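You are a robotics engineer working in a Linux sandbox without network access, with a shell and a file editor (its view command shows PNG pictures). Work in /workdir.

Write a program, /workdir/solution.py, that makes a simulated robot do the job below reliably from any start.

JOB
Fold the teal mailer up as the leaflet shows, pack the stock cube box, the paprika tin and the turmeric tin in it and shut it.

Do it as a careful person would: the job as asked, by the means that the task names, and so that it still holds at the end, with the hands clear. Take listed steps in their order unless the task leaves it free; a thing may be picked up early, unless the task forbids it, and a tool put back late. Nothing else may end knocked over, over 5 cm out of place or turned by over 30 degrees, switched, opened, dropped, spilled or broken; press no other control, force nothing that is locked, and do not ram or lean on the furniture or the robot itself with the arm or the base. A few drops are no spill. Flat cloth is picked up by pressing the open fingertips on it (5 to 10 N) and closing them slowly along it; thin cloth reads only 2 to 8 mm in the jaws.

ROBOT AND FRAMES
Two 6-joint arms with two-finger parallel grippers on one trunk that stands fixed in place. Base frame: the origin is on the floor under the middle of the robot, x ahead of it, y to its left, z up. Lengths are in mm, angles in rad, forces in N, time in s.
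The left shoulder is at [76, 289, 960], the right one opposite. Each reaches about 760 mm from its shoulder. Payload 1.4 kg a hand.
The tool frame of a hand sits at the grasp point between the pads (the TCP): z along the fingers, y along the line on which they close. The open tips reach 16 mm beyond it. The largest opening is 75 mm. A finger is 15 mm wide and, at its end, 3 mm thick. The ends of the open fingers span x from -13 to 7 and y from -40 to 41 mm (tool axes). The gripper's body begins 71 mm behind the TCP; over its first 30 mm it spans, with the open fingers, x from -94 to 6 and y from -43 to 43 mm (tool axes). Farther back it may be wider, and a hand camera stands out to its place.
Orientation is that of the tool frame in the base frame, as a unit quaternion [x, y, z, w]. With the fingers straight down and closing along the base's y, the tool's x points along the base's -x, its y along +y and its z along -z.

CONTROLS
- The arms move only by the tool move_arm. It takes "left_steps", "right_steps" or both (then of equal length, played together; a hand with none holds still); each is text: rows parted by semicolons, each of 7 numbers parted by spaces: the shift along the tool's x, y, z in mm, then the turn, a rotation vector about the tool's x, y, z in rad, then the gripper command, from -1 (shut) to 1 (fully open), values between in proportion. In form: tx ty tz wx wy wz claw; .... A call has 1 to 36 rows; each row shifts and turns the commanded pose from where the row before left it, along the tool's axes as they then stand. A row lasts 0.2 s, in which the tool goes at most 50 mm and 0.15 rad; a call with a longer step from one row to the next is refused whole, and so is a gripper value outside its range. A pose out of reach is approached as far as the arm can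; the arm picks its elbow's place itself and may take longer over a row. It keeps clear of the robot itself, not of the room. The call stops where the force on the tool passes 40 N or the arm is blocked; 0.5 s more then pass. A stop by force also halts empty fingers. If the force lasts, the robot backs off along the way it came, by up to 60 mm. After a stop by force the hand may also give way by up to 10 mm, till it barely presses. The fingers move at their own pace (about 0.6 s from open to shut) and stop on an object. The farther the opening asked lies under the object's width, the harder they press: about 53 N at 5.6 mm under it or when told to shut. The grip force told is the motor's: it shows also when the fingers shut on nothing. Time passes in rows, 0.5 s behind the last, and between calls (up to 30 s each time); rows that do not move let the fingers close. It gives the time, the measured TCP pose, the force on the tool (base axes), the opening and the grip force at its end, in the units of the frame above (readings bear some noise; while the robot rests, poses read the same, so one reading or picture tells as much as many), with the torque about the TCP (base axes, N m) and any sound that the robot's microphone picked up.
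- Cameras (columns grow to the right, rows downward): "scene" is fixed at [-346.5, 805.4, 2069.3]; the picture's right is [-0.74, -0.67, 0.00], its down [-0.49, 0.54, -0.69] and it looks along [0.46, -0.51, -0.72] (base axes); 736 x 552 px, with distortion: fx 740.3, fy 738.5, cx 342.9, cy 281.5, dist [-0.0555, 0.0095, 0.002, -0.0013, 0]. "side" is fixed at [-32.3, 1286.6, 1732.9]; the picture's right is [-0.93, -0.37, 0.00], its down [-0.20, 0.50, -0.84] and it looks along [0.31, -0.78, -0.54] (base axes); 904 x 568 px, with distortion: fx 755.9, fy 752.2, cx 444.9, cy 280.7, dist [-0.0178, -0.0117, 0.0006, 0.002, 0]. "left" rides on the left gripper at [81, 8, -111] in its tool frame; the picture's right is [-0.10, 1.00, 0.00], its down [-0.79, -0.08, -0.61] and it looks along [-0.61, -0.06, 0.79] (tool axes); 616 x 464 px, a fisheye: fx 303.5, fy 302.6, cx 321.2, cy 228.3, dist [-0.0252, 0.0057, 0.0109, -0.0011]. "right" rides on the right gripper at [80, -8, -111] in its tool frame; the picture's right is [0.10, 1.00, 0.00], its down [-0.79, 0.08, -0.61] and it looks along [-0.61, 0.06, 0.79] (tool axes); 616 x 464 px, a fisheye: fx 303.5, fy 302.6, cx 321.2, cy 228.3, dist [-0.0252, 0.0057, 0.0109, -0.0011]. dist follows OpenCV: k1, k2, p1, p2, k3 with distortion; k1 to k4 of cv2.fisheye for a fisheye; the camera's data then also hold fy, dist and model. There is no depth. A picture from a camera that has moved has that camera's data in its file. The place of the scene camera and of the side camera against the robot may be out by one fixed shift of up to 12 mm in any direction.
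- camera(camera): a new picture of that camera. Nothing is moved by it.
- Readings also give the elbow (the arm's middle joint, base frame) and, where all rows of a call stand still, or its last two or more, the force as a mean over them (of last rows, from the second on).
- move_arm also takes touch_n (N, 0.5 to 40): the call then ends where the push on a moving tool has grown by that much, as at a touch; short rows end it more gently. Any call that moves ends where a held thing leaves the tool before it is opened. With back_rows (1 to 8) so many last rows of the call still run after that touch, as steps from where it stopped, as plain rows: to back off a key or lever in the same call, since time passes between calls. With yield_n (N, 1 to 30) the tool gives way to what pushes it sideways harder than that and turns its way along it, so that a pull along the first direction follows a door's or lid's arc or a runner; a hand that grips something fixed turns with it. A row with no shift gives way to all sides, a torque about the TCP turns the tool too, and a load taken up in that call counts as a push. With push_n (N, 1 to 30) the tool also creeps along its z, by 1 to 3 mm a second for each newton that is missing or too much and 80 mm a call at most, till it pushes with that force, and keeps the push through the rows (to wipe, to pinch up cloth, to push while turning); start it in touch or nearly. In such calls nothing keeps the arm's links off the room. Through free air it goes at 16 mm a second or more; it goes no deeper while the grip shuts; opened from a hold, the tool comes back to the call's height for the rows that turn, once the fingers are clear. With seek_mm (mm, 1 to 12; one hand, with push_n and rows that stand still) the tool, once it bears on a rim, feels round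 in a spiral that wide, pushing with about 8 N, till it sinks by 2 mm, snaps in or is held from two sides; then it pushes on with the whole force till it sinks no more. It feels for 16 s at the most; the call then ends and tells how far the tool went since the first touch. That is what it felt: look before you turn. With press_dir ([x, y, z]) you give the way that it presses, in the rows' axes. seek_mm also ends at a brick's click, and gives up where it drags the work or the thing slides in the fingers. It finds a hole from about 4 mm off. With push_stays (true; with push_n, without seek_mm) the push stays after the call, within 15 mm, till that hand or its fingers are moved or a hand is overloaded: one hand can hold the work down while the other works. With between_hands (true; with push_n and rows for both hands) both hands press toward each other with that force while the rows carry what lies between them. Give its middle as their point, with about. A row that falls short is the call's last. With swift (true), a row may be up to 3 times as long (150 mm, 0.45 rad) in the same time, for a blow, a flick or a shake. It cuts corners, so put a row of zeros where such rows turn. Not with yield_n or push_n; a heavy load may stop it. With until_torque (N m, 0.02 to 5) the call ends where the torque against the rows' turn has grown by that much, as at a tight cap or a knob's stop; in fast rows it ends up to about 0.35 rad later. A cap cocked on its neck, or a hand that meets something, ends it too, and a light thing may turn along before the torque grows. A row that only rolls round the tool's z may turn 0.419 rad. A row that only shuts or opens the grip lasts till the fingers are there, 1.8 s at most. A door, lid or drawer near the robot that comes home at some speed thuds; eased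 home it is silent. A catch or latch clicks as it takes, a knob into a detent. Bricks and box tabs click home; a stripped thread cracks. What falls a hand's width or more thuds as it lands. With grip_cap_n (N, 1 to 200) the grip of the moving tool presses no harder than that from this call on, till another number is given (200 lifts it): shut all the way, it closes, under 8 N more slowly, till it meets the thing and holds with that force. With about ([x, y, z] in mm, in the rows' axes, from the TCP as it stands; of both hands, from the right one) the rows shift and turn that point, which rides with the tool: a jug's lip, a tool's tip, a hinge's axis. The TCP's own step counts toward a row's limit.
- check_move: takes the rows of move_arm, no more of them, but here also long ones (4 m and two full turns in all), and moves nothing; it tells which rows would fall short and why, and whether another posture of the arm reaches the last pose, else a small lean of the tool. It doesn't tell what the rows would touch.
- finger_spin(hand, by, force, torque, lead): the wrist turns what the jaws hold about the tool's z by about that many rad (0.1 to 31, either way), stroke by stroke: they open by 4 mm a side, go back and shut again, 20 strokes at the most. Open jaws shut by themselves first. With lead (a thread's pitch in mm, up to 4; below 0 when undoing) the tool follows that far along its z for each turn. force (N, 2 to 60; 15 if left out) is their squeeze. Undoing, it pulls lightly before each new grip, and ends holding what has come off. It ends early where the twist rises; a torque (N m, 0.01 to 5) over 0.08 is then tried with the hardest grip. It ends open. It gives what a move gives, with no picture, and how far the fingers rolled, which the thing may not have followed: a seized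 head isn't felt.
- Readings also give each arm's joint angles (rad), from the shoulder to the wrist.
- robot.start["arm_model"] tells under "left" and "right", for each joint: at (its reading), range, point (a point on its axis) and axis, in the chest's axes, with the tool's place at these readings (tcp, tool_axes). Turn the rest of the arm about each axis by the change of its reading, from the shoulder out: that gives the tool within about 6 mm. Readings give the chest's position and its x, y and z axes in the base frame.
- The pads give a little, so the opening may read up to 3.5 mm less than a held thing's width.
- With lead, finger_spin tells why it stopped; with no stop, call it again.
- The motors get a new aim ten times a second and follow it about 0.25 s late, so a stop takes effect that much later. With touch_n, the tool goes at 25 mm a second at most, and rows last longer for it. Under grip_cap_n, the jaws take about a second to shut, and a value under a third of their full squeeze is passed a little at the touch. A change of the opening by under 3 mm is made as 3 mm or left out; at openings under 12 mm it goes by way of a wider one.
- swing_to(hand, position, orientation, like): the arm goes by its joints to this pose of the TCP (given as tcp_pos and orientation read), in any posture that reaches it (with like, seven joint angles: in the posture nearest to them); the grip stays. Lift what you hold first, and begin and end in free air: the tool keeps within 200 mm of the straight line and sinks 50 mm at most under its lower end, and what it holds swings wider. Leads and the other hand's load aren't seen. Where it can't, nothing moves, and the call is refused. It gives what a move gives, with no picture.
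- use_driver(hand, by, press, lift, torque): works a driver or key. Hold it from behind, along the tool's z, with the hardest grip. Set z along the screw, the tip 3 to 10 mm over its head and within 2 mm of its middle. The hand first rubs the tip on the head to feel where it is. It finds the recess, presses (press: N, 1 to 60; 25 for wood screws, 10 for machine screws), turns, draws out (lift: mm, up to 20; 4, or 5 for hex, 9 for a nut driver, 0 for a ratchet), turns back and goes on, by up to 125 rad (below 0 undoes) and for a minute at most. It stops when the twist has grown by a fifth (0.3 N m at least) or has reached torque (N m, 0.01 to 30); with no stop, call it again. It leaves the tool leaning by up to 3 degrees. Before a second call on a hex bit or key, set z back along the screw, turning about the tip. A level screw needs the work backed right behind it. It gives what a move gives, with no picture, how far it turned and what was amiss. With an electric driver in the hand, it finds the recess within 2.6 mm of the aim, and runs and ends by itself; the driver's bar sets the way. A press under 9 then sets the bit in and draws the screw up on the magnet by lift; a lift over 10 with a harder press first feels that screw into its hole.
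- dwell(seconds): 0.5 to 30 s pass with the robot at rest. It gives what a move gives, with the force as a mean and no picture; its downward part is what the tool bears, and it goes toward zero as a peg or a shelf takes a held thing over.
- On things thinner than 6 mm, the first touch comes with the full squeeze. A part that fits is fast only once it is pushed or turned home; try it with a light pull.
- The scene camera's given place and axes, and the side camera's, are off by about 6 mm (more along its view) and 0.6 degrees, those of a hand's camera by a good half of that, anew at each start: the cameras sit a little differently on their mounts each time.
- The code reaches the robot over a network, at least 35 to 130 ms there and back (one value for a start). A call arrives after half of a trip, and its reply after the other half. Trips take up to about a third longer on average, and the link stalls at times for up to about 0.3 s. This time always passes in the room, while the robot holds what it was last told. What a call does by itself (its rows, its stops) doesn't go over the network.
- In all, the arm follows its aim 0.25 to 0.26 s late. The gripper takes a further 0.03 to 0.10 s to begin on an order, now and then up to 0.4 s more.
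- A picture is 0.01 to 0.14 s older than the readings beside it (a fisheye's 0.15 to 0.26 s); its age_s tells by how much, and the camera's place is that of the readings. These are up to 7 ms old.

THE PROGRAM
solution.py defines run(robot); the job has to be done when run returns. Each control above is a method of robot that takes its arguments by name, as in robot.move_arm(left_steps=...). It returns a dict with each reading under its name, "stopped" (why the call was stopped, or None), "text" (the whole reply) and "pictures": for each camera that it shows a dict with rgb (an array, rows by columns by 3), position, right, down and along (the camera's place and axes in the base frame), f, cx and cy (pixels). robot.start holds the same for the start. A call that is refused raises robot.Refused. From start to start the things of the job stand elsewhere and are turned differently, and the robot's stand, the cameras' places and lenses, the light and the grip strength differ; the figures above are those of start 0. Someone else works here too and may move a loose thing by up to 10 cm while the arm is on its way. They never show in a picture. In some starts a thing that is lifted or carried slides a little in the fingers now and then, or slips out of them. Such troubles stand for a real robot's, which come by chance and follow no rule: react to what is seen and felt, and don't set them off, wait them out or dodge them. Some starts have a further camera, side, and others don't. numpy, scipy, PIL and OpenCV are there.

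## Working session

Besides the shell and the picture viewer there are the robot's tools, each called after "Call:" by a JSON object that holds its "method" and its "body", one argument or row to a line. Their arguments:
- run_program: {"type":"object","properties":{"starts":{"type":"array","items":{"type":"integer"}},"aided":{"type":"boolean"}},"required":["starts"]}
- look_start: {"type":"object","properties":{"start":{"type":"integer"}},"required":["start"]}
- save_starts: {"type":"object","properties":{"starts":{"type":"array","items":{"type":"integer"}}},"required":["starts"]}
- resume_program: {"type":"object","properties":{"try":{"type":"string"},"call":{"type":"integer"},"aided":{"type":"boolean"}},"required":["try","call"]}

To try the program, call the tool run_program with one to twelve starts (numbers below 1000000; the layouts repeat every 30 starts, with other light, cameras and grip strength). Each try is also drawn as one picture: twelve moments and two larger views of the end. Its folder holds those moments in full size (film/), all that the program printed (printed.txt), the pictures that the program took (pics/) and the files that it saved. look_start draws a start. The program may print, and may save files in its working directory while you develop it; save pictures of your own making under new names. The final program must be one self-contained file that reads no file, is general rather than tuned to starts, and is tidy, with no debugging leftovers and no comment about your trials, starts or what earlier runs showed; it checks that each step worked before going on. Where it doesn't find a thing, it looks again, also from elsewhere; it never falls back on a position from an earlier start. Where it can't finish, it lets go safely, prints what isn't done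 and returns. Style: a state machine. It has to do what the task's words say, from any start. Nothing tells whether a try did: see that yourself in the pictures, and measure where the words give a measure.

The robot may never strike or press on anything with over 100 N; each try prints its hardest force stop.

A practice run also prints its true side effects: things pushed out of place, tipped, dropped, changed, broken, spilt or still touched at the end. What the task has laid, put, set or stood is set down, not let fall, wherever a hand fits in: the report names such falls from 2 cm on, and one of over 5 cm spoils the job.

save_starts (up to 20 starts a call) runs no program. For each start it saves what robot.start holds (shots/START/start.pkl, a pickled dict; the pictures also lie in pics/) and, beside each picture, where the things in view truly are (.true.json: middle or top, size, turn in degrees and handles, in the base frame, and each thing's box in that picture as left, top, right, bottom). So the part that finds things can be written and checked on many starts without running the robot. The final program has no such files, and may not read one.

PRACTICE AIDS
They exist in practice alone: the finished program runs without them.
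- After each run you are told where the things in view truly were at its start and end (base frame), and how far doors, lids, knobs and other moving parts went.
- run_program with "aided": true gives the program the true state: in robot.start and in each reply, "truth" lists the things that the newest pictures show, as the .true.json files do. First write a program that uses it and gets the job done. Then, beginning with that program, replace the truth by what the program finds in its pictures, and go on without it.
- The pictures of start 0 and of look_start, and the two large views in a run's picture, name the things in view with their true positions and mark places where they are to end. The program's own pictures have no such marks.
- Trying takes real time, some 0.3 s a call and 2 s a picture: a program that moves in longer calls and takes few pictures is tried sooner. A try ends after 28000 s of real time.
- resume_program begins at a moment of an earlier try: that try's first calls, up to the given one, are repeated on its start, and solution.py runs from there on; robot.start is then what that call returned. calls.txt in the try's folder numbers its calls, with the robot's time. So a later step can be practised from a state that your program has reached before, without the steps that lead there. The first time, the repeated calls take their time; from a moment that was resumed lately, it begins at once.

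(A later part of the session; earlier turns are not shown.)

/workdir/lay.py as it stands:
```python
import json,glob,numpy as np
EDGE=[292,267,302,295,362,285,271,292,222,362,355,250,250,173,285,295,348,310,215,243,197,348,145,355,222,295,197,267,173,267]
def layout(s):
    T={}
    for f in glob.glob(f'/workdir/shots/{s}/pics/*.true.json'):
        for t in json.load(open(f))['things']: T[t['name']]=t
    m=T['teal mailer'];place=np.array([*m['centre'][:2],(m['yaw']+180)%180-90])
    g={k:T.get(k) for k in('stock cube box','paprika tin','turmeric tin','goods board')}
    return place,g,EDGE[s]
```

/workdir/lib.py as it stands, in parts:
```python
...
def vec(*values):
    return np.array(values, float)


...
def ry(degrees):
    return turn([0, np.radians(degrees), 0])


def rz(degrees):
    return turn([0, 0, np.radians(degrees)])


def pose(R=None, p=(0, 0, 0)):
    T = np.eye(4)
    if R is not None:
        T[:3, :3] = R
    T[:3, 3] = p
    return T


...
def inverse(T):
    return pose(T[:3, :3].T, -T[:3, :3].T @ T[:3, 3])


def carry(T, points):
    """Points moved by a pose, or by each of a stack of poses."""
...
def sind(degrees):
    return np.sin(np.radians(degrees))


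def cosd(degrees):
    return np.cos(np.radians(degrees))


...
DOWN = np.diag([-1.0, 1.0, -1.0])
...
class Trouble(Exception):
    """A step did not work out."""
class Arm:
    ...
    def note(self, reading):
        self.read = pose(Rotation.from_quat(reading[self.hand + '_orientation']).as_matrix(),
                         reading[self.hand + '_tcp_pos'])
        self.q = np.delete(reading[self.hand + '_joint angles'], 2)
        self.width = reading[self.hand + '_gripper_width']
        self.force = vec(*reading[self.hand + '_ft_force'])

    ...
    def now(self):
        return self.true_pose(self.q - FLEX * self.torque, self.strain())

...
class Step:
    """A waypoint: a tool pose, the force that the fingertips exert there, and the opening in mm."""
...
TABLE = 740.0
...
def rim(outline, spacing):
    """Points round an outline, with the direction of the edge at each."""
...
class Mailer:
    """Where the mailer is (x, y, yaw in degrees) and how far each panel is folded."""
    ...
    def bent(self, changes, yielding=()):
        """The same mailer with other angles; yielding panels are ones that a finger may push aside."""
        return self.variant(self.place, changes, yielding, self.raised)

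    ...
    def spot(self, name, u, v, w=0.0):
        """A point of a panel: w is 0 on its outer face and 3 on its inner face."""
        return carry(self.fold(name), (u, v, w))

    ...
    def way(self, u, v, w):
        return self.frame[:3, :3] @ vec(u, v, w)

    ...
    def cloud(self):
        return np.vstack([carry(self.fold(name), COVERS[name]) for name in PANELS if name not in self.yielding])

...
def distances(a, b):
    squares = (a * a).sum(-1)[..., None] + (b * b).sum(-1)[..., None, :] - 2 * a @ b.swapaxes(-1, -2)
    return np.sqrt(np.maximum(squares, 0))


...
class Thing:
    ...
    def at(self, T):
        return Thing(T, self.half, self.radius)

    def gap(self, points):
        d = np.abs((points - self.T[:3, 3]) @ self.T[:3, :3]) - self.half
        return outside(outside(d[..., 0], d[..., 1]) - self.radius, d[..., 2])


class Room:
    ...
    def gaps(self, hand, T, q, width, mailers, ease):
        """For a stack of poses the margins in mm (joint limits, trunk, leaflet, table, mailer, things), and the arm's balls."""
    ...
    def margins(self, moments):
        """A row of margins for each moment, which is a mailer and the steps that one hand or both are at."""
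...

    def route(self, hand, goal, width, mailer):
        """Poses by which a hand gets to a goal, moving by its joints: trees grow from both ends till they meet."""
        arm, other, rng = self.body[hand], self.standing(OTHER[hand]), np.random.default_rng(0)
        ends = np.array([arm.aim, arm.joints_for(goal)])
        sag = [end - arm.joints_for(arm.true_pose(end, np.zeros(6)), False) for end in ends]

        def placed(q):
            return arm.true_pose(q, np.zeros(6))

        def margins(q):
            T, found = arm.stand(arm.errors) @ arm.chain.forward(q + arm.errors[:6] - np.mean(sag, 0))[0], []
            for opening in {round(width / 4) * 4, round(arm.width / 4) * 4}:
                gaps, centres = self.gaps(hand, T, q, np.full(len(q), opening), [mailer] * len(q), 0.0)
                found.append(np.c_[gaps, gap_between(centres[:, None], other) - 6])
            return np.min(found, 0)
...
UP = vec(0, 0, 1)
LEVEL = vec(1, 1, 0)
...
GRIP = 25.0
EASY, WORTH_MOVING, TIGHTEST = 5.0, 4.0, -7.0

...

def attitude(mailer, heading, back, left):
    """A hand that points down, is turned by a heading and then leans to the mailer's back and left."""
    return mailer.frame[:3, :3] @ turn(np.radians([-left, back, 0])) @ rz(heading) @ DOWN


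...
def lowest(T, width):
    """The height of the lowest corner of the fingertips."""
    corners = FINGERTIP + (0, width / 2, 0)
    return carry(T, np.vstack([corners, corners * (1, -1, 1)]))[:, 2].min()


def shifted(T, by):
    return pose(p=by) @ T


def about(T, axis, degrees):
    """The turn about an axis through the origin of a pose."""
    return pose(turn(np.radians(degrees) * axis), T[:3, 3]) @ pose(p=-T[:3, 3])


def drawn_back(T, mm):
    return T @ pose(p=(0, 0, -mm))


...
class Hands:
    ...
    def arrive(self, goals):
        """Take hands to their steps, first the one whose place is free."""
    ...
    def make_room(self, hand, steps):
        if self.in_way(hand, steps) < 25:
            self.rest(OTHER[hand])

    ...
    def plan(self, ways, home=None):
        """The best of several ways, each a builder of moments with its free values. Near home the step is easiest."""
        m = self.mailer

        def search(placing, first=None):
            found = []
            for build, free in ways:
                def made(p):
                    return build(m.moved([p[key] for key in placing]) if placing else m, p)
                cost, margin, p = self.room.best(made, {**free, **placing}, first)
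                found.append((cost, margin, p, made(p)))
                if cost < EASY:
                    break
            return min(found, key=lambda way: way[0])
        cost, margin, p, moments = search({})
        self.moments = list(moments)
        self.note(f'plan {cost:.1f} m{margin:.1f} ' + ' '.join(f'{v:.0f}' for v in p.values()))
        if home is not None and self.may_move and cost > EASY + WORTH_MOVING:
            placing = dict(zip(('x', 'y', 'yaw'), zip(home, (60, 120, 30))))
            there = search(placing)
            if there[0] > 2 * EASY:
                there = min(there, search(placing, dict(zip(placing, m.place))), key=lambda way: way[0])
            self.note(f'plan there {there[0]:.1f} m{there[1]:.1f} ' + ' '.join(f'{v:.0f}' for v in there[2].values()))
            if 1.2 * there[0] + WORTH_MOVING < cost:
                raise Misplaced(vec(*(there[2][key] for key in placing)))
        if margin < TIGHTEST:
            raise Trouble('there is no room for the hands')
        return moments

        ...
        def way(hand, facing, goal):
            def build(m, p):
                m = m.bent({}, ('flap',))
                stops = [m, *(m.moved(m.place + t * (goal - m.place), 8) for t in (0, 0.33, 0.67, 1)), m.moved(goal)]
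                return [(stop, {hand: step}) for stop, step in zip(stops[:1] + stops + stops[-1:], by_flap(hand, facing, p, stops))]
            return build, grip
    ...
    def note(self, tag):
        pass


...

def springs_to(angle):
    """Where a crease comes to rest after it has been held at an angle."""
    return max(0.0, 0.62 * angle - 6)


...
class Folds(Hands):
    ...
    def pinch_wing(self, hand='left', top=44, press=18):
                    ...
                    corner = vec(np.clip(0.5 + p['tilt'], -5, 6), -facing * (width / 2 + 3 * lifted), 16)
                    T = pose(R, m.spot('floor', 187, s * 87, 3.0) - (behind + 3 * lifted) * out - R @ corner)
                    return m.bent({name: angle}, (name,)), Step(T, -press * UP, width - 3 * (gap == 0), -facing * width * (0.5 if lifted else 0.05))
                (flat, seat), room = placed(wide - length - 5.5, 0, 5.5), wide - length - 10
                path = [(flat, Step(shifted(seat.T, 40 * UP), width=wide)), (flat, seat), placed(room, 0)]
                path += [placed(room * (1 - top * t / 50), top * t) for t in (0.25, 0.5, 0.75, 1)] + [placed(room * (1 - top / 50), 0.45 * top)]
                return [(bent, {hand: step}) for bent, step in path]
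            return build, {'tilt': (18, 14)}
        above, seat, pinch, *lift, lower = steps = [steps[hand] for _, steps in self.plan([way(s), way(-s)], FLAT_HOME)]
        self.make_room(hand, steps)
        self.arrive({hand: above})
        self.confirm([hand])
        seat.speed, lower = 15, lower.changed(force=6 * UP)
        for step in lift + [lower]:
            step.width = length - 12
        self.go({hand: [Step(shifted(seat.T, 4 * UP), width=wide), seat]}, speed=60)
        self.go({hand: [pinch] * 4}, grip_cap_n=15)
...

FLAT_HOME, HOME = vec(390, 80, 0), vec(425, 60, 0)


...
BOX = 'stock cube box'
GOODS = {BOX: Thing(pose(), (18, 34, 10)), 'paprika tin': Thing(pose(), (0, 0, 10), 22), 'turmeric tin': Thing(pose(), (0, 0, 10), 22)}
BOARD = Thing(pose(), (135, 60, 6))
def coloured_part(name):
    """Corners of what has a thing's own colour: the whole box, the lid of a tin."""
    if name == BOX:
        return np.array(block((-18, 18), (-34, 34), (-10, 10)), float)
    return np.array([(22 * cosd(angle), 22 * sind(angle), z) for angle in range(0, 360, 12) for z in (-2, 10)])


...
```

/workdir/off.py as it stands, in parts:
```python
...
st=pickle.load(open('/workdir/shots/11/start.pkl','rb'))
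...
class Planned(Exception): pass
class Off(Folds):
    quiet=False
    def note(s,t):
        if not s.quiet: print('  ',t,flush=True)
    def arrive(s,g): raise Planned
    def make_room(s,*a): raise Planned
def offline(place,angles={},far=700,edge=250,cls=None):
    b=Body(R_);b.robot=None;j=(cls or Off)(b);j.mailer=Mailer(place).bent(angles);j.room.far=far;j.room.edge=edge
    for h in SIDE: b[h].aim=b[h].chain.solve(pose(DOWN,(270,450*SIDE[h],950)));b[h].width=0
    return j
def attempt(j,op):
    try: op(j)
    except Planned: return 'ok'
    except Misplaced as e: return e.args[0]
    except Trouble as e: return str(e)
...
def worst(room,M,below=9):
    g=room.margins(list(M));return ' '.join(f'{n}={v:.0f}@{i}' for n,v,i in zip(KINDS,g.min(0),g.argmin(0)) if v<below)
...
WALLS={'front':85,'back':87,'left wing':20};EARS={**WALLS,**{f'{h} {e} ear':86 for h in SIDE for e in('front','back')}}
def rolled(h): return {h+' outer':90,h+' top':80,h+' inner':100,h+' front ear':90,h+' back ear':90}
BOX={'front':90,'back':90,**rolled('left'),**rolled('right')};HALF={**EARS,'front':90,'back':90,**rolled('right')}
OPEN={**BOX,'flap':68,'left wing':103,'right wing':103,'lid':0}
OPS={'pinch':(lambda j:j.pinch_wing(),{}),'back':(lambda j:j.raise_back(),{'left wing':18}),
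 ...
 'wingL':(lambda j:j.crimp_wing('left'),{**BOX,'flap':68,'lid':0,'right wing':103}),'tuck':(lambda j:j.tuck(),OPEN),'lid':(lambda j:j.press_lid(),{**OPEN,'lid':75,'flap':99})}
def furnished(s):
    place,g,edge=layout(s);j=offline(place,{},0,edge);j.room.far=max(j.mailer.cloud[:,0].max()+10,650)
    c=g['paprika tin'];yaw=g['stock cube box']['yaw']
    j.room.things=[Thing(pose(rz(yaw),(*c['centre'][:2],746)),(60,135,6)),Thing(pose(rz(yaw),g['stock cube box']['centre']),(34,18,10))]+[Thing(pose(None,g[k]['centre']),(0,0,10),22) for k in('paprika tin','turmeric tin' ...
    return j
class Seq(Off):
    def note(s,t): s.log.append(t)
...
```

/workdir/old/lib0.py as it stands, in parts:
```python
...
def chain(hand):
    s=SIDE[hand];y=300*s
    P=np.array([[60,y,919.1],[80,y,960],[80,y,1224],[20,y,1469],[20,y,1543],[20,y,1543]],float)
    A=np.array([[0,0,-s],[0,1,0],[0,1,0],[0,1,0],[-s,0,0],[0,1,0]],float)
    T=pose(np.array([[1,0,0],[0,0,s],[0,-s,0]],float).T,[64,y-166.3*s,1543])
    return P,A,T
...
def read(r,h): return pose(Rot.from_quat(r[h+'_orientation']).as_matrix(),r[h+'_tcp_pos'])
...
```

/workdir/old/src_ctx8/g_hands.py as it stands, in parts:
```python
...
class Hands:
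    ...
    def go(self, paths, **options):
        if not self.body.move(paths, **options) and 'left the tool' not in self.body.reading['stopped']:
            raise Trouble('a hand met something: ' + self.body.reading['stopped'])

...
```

```bash
cd /workdir; cat > src/j_pack.py <<'E'


# ---------------------------------------------------------------- packing

PADS = vec(-3, 0, 8)


def heading_of(v):
    return np.degrees(np.arctan2(v[1], v[0]))


def leaning(heading, lean):
    """A hand that closes level and points down and along a heading."""
    return rz(heading) @ ry(-lean) @ DOWN


class Packer(Folds):

    def packed(self, name):
        thing, frame = self.goods[name], inverse(self.mailer.frame)
        u, v, w = np.abs(carry(frame @ thing.T, coloured_part(name))).max(0)
        return u < 58 and v < 82 and w < 50

    def packing(self, name, slot, flip):
        """A thing is taken across its width and set down at a slot of the floor, leaning about as it did when it was taken."""
        thing, hand = self.goods[name], 'right'
        middle, width, length = thing.T[:3, 3], 2 * (thing.half[1] + thing.radius), thing.half[0] + thing.radius
        radial, wide = heading_of(middle - self.body[hand].chain.shoulder), min(75.0, width + 24)
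        square = (heading_of(thing.T[:3, 0]) - radial + 90) % 180 - 90

        def build(m, p):
            heading = radial + (square - 180 * flip * np.sign(square) if name == BOX else p['heading'])
            pick = pose(leaning(heading, p['lean']), middle) @ pose(p=-PADS)
            pick = shifted(pick, max(0, middle[2] - 7 - lowest(pick, width)) * UP)
            held, lean, u, v = carry(inverse(pick), middle), p['lean'] + p['tip'], slot[0] + p['u'], slot[1] + p['v']

            def over(u, w, lean):
                return pose(leaning(m.place[2] + p['turn'], lean), m.spot('floor', u, v, w)) @ pose(p=-held)
            put = over(u, 3 + 10 * cosd(p['tip']) + length * abs(sind(p['tip'])), lean)
            put = shifted(put, max(0, TABLE + 4 - lowest(put, width)) * UP)
            high, loose = max(lean, p['high lean']), min(75.0, width + 14)
            steps = [Step(shifted(pick, 40 * UP), width=wide), Step(pick, width=wide), Step(shifted(pick, 70 * UP), width=width),
                     *(Step(T, width=width) for T in (over(-65, 100, high), over(-18, 78, high), shifted(put, 24 * UP))),
                     Step(put, width=loose), Step(shifted(drawn_back(put, 40), 6 * UP), width=loose), Step(over(-65, 100, high), width=loose)]
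            return [(m, {hand: step}) for step in steps]
        free = {'lean': (36 if name == BOX else 25, 20), 'tip': (0, 7), 'high lean': (40, 10), 'u': (0, 3), 'v': (0, 3), 'turn': (0, 4 if name == BOX else 15)}
        return build, free if name == BOX else {**free, 'heading': (0, 25)}

    def pack(self, name):
        hand, arm, thing = 'right', self.body['right'], self.goods[name]
        others = [other for key, other in self.goods.items() if key != name]
        self.room.things = self.board + others
        slots = [(28, 0), (28, 38), (28, -38)] if name == BOX else [(-18, 36), (-18, -36), (-18, 0), (26, 48), (26, -48)]
        slots = [slot for slot in slots if all(other.gap(carry(self.mailer.frame @ pose(p=(*slot, 13)), rim(coloured_part(name)[::2] * LEVEL, 8)[0])).min() > 1 for other in others)]
        if not slots:
            raise Trouble(f'there is no room in the mailer for the {name}')
        ways = [self.packing(name, slots[0], flip) for flip in (0, 1)] if name == BOX else [self.packing(name, slot, 0) for slot in slots[:2]]
        hover, pick, lifted, *way_in, put, clear, away = steps = [steps[hand] for _, steps in self.plan(ways, None if any(map(self.packed, GOODS)) else HOME)]
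        self.room.things = self.board + list(self.goods.values())
        self.make_room(hand, steps)
        self.arrive({hand: hover})
        self.grasp(name, hover, pick)
        self.go({hand: Step(shifted(arm.meant, 70 * UP))}, speed=90)
        self.still_holds(name)
        self.room.things = self.board + others
        self.go({hand: self.room.route(hand, way_in[0].T, arm.width, self.mailer, 30.0)}, speed=150, spin=0.5, by_joints=True)
        self.still_holds(name)
        self.go({hand: [Step(step.T) for step in way_in[1:]] + [Step(shifted(put.T, 3 * UP), speed=40), Step(put.T, -3 * UP, speed=15)]}, speed=70)
        self.note(f'put h{arm.now[2, 3] - put.T[2, 3]:.1f} w{arm.width:.1f}')
        T = arm.now
        self.go({hand: [Step(T, width=arm.width + 4)] * 2 + [Step(T, width=put.width)] * 2 + [clear, away]}, speed=70)
        self.goods[name] = thing.at(put.T @ inverse(pick.T) @ thing.T)

    def grasp(self, name, hover, pick):
        """Look at the thing from just above, line the fingers up with it, come down and shut them."""
        hand, arm, planned = 'right', self.body['right'], self.goods[name].T
        for _ in range(5):
            seen = self.sight_good(name)
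            twist = (heading_of(seen[:3, 0]) - heading_of(planned[:3, 0]) + 90) % 180 - 90 if name == BOX else 0.0
            shift = (seen[:3, 3] - planned[:3, 3]) * LEVEL
            if np.linalg.norm(shift) > 18 or abs(twist) > 12:
                raise Moved(f'the {name} has moved')
            change = pose(p=shift) @ about(planned, UP, twist)
            off = carry(inverse(change @ hover.T), carry(arm.now, PADS)) - PADS
            self.note(f'aim {off}')
            if abs(off[1]) < (0.9 if name == BOX else 3) and np.linalg.norm(off) < 5:
                break
            self.go({hand: [Step(change @ hover.T)] * 2}, speed=30)
        T = change @ pick.T
        self.go({hand: [Step(shifted(T, 22 * UP), speed=60), Step(T), Step(T)]}, speed=30)
        self.note(f'down {carry(inverse(T), arm.now[:3, 3])}')
        if arm.now[2, 3] > T[2, 3] + 7:
            raise Trouble(f'a finger has landed on the {name}')
        self.go({hand: [Step(T, width=0.0)] * 6}, grip_cap_n=GRIP)
        self.note(f'shut w{arm.width:.1f}')
        self.still_holds(name)

    def still_holds(self, name):
        if self.body['right'].width < 15:
            raise Trouble(f'the {name} is not in the fingers')
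E
python3 - <<'E'
s=open('src/f_room.py').read()
s=s.replace('''    def route(self, hand, goal, width, mailer):
        """Poses by which a hand gets to a goal, moving by its joints: trees grow from both ends till they meet."""''','''    def route(self, hand, goal, width, mailer, load=0.0):
        """Poses by which a hand, with a load of some radius, gets to a goal by its joints: trees grow from both ends till they meet."""''')
s=s.replace('''                found.append(np.c_[gaps, gap_between''','''                if load:
                    gaps[:, 4] = np.minimum(gaps[:, 4], distances(T[:, :3, 3], mailer.cloud).min(1) - load)
                    gaps[:, 5] = np.min([gaps[:, 5]] + [thing.gap(T[:, :3, 3]) - load for thing in self.things], 0)
                found.append(np.c_[gaps, gap_between''')
open('src/f_room.py','w').write(s)
s=open('src/g_hands.py').read()
s=s.replace('''def attitude(''','''class Moved(Trouble):
    """Something is no longer where it was seen."""


def attitude(''',1)
s=s.replace("EASY, WORTH_MOVING, TIGHTEST = 5.0, 4.0, -7.0","EASY, UNEASY, WORTH_MOVING, TIGHTEST = 5.0, 16.0, 7.0, -7.0").replace("cost > EASY + WORTH_MOVING","cost > UNEASY")
open('src/g_hands.py','w').write(s)
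s=open('src/h_folds.py').read()
s=s.replace("FLAT_HOME, HOME = vec(390, 80, 0), vec(425, 60, 0)\n","").replace("FLAT_HOME","HOME").rstrip()+'\n'
s=s.replace("def springs_to(","HOME = vec(420, 60, 0)\n\n\ndef springs_to(",1)
open('src/h_folds.py','w').write(s)
s=open('off.py').read()
s=s.replace("class Off(Folds):","class Off(Packer):")
a=s.index('def furnished');b=s.index('class Seq')
s=s[:a]+'''def furnished(s,safe_edge=True):
    place,g,edge=layout(s);j=offline(place,{},0,edge);j.room.far=max(j.mailer.cloud[:,0].max()+10,650)
    if safe_edge: j.room.edge=round(j.mailer.cloud[:,0].min()+10)
    yaw=g[BOX]['yaw']+90;j.board=[BOARD.at(pose(rz(yaw),(*g['paprika tin']['centre'][:2],746)))]
    j.goods={k:GOODS[k].at(pose(rz(yaw),g[k]['centre'])) for k in GOODS};j.room.things=j.board+list(j.goods.values())
    return j
'''+s[b:]
open('off.py','w').write(s)
E
cat src/[a-y]_*.py > lib.py
cat > /tmp/t4.py <<'E'
import sys
exec(open('/workdir/off.py').read())
for s in range(int(sys.argv[1]),30,2):
    j=furnished(s);j.__class__=Seq;j.mailer=Mailer(HOME).bent(OPEN);j.may_move=False;out=[];t=time.time()
    for n in sorted(GOODS,key=lambda n:np.linalg.norm(j.goods[n].T[:2,3]-(60,-300))):
        j.log=[];r=attempt(j,lambda j:j.pack(n));S=[st['right'] for _,st in j.moments]
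        j.room.things=j.board+[v for k,v in j.goods.items() if k!=n]
        out.append(n[:4]+j.log[0][4:]+' '+worst(j.room,j.moments,4)+('' if r=='ok' else '!'))
        j.goods[n]=j.goods[n].at(S[6].T@inverse(S[1].T)@j.goods[n].T)
    print(s,' | '.join(out),f'{time.time()-t:.0f}s',flush=True)
E
export OMP_NUM_THREADS=1; time (python3 /tmp/t4.py 0 > /tmp/o0 2>&1 & python3 /tmp/t4.py 1 > /tmp/o1 2>&1; wait); sort -n /tmp/o0 /tmp/o1 | sed 's/ -0/ 0/g'
```

```text
    j=furnished(s);j.__class__=Seq;j.mailer=Mailer(HOME).bent(OPEN);j.may_move=False;out=[];t=time.time()
    j=furnished(s);j.__class__=Seq;j.mailer=Mailer(HOME).bent(OPEN);j.may_move=False;out=[];t=time.time()
  File "/tmp/t4.py", line 4, in <module>
  File "/tmp/t4.py", line 4, in <module>
  File "<string>", line 54, in furnished
  File "<string>", line 54, in furnished
Traceback (most recent call last):
Traceback (most recent call last):
TypeError: unhashable type: 'dict'
TypeError: unhashable type: 'dict'
real	0m0.468s
user	0m0.794s
sys	0m0.106s
```

```bash
cd /workdir; sed -i "s/'stock cube box'/'stock cube box'/; s/^def rolled(h)/def rolled(h)/; s/;j.mailer=Mailer(place).bent(angles)/;j.mailer=Mailer(place).bent(angles)/" off.py; python3 - <<'E'
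import re
s=open('/workdir/off.py').read()
s=s.replace("BOX={'front':90","TRAY={'front':90").replace("OPEN={**BOX","OPEN={**TRAY").replace(",BOX),",",TRAY),").replace("{**BOX,","{**TRAY,")
open('/workdir/off.py','w').write(s)
E
export OMP_NUM_THREADS=1; time (python3 /tmp/t4.py 0 > /tmp/o0 2>&1 & python3 /tmp/t4.py 1 > /tmp/o1 2>&1; wait); sort -n /tmp/o0 /tmp/o1 | sed 's/ -0/ 0/g'
```

```text
0 turm 6.0 m-0.2 29 2 46 0 -2 -4 0 r:card=-0@5 r:things=3@1 | papr 7.9 m-2.5 38 -3 45 -1 3 10 -3 r:card=-2@6 r:things=3@1 | stoc 1.8 m3.0 47 -2 47 1 0 0 r:things=3@1 2s
1 stoc 1.3 m3.0 48 0 41 0 0 0 r:things=3@1 | papr 6.0 m-0.2 29 2 46 0 -2 -4 0 r:card=-0@5 r:things=3@1 | turm 7.2 m-1.1 36 -3 47 0 1 5 -3 r:card=-1@5 r:things=3@1 1s
2 stoc 1.6 m3.0 46 -1 47 0 0 1 r:things=3@1 | papr 6.0 m-0.2 29 2 46 0 -2 -4 0 r:card=-0@5 r:things=3@1 | turm 7.9 m-2.5 38 -3 45 -1 3 10 -3 r:card=-2@6 r:things=3@1 1s
3 turm 6.0 m-0.2 29 2 46 0 -2 -4 0 r:card=-0@5 r:things=3@1 | papr 7.9 m-2.5 38 -3 45 -1 3 10 -3 r:card=-2@6 r:things=3@1 | stoc 1.8 m3.0 47 -2 47 1 0 0 r:things=3@1 2s
4 turm 34.2 m-1.6 35 -2 47 0 1 7 11 r:card=-2@6 r:things=3@1 berth=-2@0 | papr 34.6 m-1.5 23 8 41 0 -3 -4 11 r:card=0@6 r:things=3@1 berth=-2@0 | stoc 29.2 m-1.5 43 5 41 -1 0 0 r:things=3@1 berth=-2@0 2s
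5 stoc 1.3 m3.0 48 0 41 0 0 0 r:things=3@1 | papr 6.0 m-0.2 29 2 46 0 -2 -4 0 r:card=-0@5 r:things=3@1 | turm 7.9 m-2.5 38 -3 45 -1 3 10 -3 r:card=-2@6 r:things=3@1 1s
6 turm 6.0 m-0.2 29 2 46 0 -2 -4 0 r:card=-0@5 r:things=3@1 | papr 7.9 m-2.5 38 -3 45 -1 3 10 -3 r:card=-2@6 r:things=3@1 | stoc 1.8 m3.0 47 -2 47 1 0 0 r:things=3@1 1s
7 turm 6.0 m-0.2 29 2 46 0 -2 -4 0 r:card=-0@5 r:things=3@1 | papr 7.9 m-2.5 38 -3 45 -1 3 10 -3 r:card=-2@6 r:things=3@1 | stoc 1.8 m3.0 47 -2 47 1 0 0 r:things=3@1 2s
8 turm 6.0 m-0.2 29 2 46 0 -2 -4 0 r:card=-0@5 r:things=3@1 | papr 7.9 m-2.5 38 -3 45 -1 3 10 -3 r:card=-2@6 r:things=3@1 | stoc 1.8 m3.0 47 -2 47 1 0 0 r:things=3@1 1s
9 stoc 1.3 m3.0 48 0 41 0 0 0 r:things=3@1 | papr 7.1 m-0.1 28 3 46 1 -4 0 -6 r:card=-0@5 r:things=3@1 | turm 9.4 m0.9 47 -12 47 2 4 4 3 r:card=1@5 r:things=3@1 1s
10 papr 6.0 m-0.2 29 2 46 0 -2 -4 0 r:card=-0@5 r:things=3@1 | stoc 2.6 m1.0 47 -1 47 1 0 -1 r:things=1@1 | turm 7.9 m-2.5 38 -3 45 -1 3 10 -3 r:card=-2@6 r:things=3@1 1s
11 turm 6.0 m-0.2 29 2 46 0 -2 -4 0 r:card=-0@5 r:things=3@1 | papr 6.9 m0.3 40 -6 45 3 3 5 -3 r:card=0@6 r:things=3@1 | stoc 146.8 m-27.6 34 9 45 -1 0 -2 r:easel=-28@1 r:things=3@1! 2s
12 turm 6.0 m-0.2 29 2 46 0 -2 -4 0 r:card=-0@5 r:things=3@1 | papr 7.9 m-2.5 38 -3 45 -1 3 10 -3 r:card=-2@6 r:things=3@1 | stoc 1.8 m3.0 47 -2 47 1 0 0 r:things=3@1 1s
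13 turm 72.5 m-5.5 31 4 48 -2 3 8 35 r:card=-3@6 r:things=3@1 berth=-6@0 | papr 82.7 m-5.5 50 2 43 -1 -3 27 41 r:table=-1@6 r:card=-2@6 r:things=3@1 berth=-6@0 | stoc 89.3 m-8.4 42 8 48 2 1 -4 r:card=-8@5 r:things=-4@6 berth=-6@0! 2s
14 turm 6.0 m-0.2 29 2 46 0 -2 -4 0 r:card=-0@5 r:things=3@1 | papr 7.9 m-2.5 38 -3 45 -1 3 10 -3 r:card=-2@6 r:things=3@1 | stoc 1.8 m3.0 47 -2 47 1 0 0 r:things=3@1 1s
15 turm 6.0 m-0.2 29 2 46 0 -2 -4 0 r:card=-0@5 r:things=3@1 | papr 7.6 m-2.8 32 3 50 2 3 8 0 r:card=-3@6 r:things=3@1 | stoc 1.9 m3.0 47 1 41 2 0 1 r:things=3@1 2s
16 turm 71.3 m-5.5 41 -7 48 1 3 4 15 r:card=-0@5 r:things=3@1 berth=-6@0 | papr 73.8 m-5.5 37 4 43 0 -1 -9 2 r:card=-5@6 r:things=3@1 berth=-6@0 | stoc 65.0 m-5.5 46 1 40 2 0 2 r:things=3@1 berth=-6@0 2s
17 turm 6.0 m-0.2 29 2 46 0 -2 -4 0 r:card=-0@5 r:things=3@1 | papr 7.9 m-2.5 38 -3 45 -1 3 10 -3 r:card=-2@6 r:things=3@1 | stoc 1.8 m3.0 47 -2 47 1 0 0 r:things=3@1 2s
18 turm 37.8 m-2.0 31 0 45 0 2 3 7 r:card=-1@5 r:things=3@1 berth=-2@0 | papr 37.8 m-2.0 25 7 42 2 -3 -4 13 r:card=0@6 r:things=3@1 berth=-2@0 | stoc 32.8 m-2.0 47 -2 47 1 0 0 r:things=3@1 berth=-2@0 2s
19 stoc 1.3 m3.0 48 0 41 0 0 0 r:things=3@1 | papr 6.0 m-0.2 29 2 46 0 -2 -4 0 r:card=-0@5 r:things=3@1 | turm 7.9 m-2.5 38 -3 45 -1 3 10 -3 r:card=-2@6 r:things=3@1 1s
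20 turm 6.0 m-0.2 29 2 46 0 -2 -4 0 r:card=-0@5 r:things=3@1 | papr 7.9 m-2.5 38 -3 45 -1 3 10 -3 r:card=-2@6 r:things=3@1 | stoc 1.8 m3.0 47 -2 47 1 0 0 r:things=3@1 2s
21 stoc 1.3 m3.0 48 0 41 0 0 0 r:things=3@1 | papr 6.0 m-0.2 29 2 46 0 -2 -4 0 r:card=-0@5 r:things=3@1 | turm 7.9 m-2.5 38 -3 45 -1 3 10 -3 r:card=-2@6 r:things=3@1 1s
22 stoc 1.3 m3.0 47 1 44 0 0 0 r:things=3@1 | papr 6.0 m-0.2 29 2 46 0 -2 -4 0 r:card=-0@5 r:things=3@1 | turm 7.9 m-2.5 38 -3 45 -1 3 10 -3 r:card=-2@6 r:things=3@1 1s
23 turm 6.0 m-0.2 29 2 46 0 -2 -4 0 r:card=-0@5 r:things=3@1 | papr 7.9 m-2.5 38 -3 45 -1 3 10 -3 r:card=-2@6 r:things=3@1 | stoc 1.8 m3.0 47 -2 47 1 0 0 r:things=3@1 2s
24 turm 6.0 m-0.2 29 2 46 0 -2 -4 0 r:card=-0@5 r:things=3@1 | papr 7.9 m-2.5 38 -3 45 -1 3 10 -3 r:card=-2@6 r:things=3@1 | stoc 1.8 m3.0 47 -2 47 1 0 0 r:things=3@1 2s
25 turm 6.0 m-0.2 29 2 46 0 -2 -4 0 r:card=-0@5 r:things=3@1 | papr 6.9 m0.3 40 -6 45 3 3 5 -3 r:card=0@6 r:things=3@1 | stoc 2.3 m3.0 48 -2 47 1 0 1 r:things=3@1 2s
26 stoc 1.3 m3.0 48 0 41 0 0 0 r:things=3@1 | papr 6.0 m-0.2 29 2 46 0 -2 -4 0 r:card=-0@5 r:things=3@1 | turm 7.9 m-2.5 38 -3 45 -1 3 10 -3 r:card=-2@6 r:things=3@1 1s
27 turm 6.0 m-0.2 29 2 46 0 -2 -4 0 r:card=-0@5 r:things=3@1 | papr 7.9 m-2.5 38 -3 45 -1 3 10 -3 r:card=-2@6 r:things=3@1 | stoc 1.8 m3.0 47 -2 47 1 0 0 r:things=3@1 2s
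28 turm 78.7 m-6.2 31 2 47 0 0 7 14 r:card=-2@6 r:things=3@1 berth=-6@0 | papr 79.7 m-6.2 33 2 46 -1 -3 -8 2 r:card=-4@6 r:things=3@1 berth=-6@0 | stoc 90.2 m-6.8 55 -5 40 0 3 1 r:table=-0@1 r:card=-7@1 r:things=0@1 berth=-6@0 2s
29 stoc 1.3 m3.0 48 0 41 0 0 0 r:things=3@1 | papr 6.0 m-0.2 29 2 46 0 -2 -4 0 r:card=-0@5 r:things=3@1 | turm 7.9 m-2.5 38 -3 45 -1 3 10 -3 r:card=-2@6 r:things=3@1 1s
real	0m22.881s
user	0m45.215s
sys	0m0.100s
```

```bash
cd /workdir; cat > /tmp/t5.py <<'E'
exec(open('/workdir/off.py').read())
j=furnished(0);m=Mailer(HOME).bent(OPEN);j.room.things=[]
for v in (36,30,26):
  for u in (-18,-14,-10):
    row=[]
    for lean in (20,25,30,35,40):
        pick=pose(leaning(0,lean),m.spot('floor',u,v,13))@pose(p=-PADS);pick=shifted(pick,max(0,TABLE+6-lowest(pick,44))*UP)
        g=j.room.margins([(m,{'right':Step(T,width=w)}) for T,w in((pick,54),(shifted(pick,24*UP),44),(shifted(pick,m.way(-10,0,24)),44))])[:,11]
        row.append(str(np.round(g).astype(int)))
    print(v,u,*row)
E
python3 /tmp/t5.py
```

```text
36 -18 [-9 -9 -5] [-7 -7 -5] [-5 -5 -5] [-5 -5  1] [-6 -1  2]
36 -14 [-11  -8  -8] [-7 -8 -5] [-5 -5 -5] [-5 -5 -2] [-3 -4  4]
36 -10 [-13  -9  -9] [-11  -9  -5] [-7 -7 -5] [-5 -5 -5] [-5 -5  1]
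30 -18 [-12  -4  -4] [-7 -4  1] [1 0 1] [-1  1  1] [-6  1  2]
30 -14 [-14  -4  -4] [-7 -4 -1] [-3 -3  1] [1 1 1] [-3  1  4]
30 -10 [-15  -4  -4] [-8 -4 -4] [-7 -4  1] [1 1 1] [0 1 1]
26 -18 [-13   0   0] [-5  0  3] [1 1 5] [-1  5  5] [-6  5  2]
26 -14 [-15   0   0] [-5  0  0] [-3  0  5] [2 5 5] [-3  5  5]
26 -10 [-16  -1   0] [-6  0  0] [-5  0  2] [1 1 5] [0 5 5]
```

```bash
cd /workdir; python3 - <<'E'
s=open('src/j_pack.py').read()
s=s.replace("[(28, 0), (28, 38), (28, -38)] if name == BOX else [(-18, 36), (-18, -36), (-18, 0), (26, 48), (26, -48)]","[(30, 0), (30, 25), (30, -25), (-18, 0)] if name == BOX else [(-16, 29), (-16, -29), (-16, 0), (28, 29), (28, -29)]")
s=s.replace("min(75.0, width + 14)","min(75.0, width + 10)").replace("(36 if name == BOX else 25, 20)","(46 if name == BOX else 33, 10)").replace("'high lean': (40, 10)","'high lean': (46, 10)").replace("'u': (0, 3), 'v': (0, 3), 'turn': (0, 4 if name == BOX else 15)","'u': (0, 2), 'v': (0, 1), 'turn': (0, 4 if name == BOX else 10)")
s=s.replace("shifted(put, 24 * UP)))","shifted(put, m.way(-4, 0, 24))))")
s=s.replace("        self.room.things = self.board + others\n        slots","        self.room.things, self.room.far = self.board + others, max(self.room.far, thing.T[0, 3] + 70)\n        slots")
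open('src/j_pack.py','w').write(s)
E
cat src/[a-y]_*.py > lib.py; sed -i 's/j.mailer=Mailer(HOME).bent(OPEN)/j.mailer=Mailer(HOME+(0,70*(s in(4,13,16,18,28)),0)).bent(OPEN)/; s/worst(j.room,j.moments,4)/worst(j.room,j.moments,1)/' /tmp/t4.py
export OMP_NUM_THREADS=1; time (python3 /tmp/t4.py 0 > /tmp/o0 2>&1 & python3 /tmp/t4.py 1 > /tmp/o1 2>&1; wait); sort -n /tmp/o0 /tmp/o1 | sed 's/ -0/ 0/g;s/ [0-9]*s$//' | awk '{k=$0; sub(/^[0-9]+ /,"",k); if(!(k in S)){S[k]=1; print}}'
```

```text
0 turm 3.2 m2.6 33 0 46 0 0 0 0  | papr 3.6 m2.5 33 0 46 0 0 0 0  | stoc 1.5 m3.0 47 1 46 0 0 0 
1 stoc 1.1 m3.0 47 0 46 0 0 0  | papr 3.2 m2.6 33 0 46 0 0 0 0  | turm 4.4 m2.7 37 -3 46 0 0 0 -16 
2 stoc 1.2 m3.0 46 2 46 0 0 0  | papr 3.2 m2.6 33 0 46 0 0 0 0  | turm 3.6 m2.5 33 0 46 0 0 0 0 
5 stoc 1.1 m3.0 47 0 46 0 0 0  | papr 3.2 m2.6 33 0 46 0 0 0 0  | turm 3.6 m2.5 33 0 46 0 0 0 0 
9 stoc 1.1 m3.0 47 0 46 0 0 0  | papr 3.2 m2.6 33 0 46 0 0 0 0  | turm 6.8 m0.9 47 -8 47 1 0 0 -3 r:card=1@6
10 papr 3.2 m2.6 33 0 46 0 0 0 0  | stoc 1.9 m1.5 50 -2 46 0 0 -1  | turm 3.6 m2.5 33 0 46 0 0 0 0 
15 turm 3.2 m2.6 33 0 46 0 0 0 0  | papr 3.6 m2.5 33 0 46 0 0 0 0  | stoc 1.5 m3.0 47 0 46 1 0 0 
28 turm 3.5 m2.6 33 0 46 0 0 0 0  | papr 4.0 m2.5 33 0 46 0 0 0 0  | stoc 1.8 m3.0 47 1 46 0 0 0 
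real	0m3.724s
user	0m6.781s
sys	0m0.102s
```

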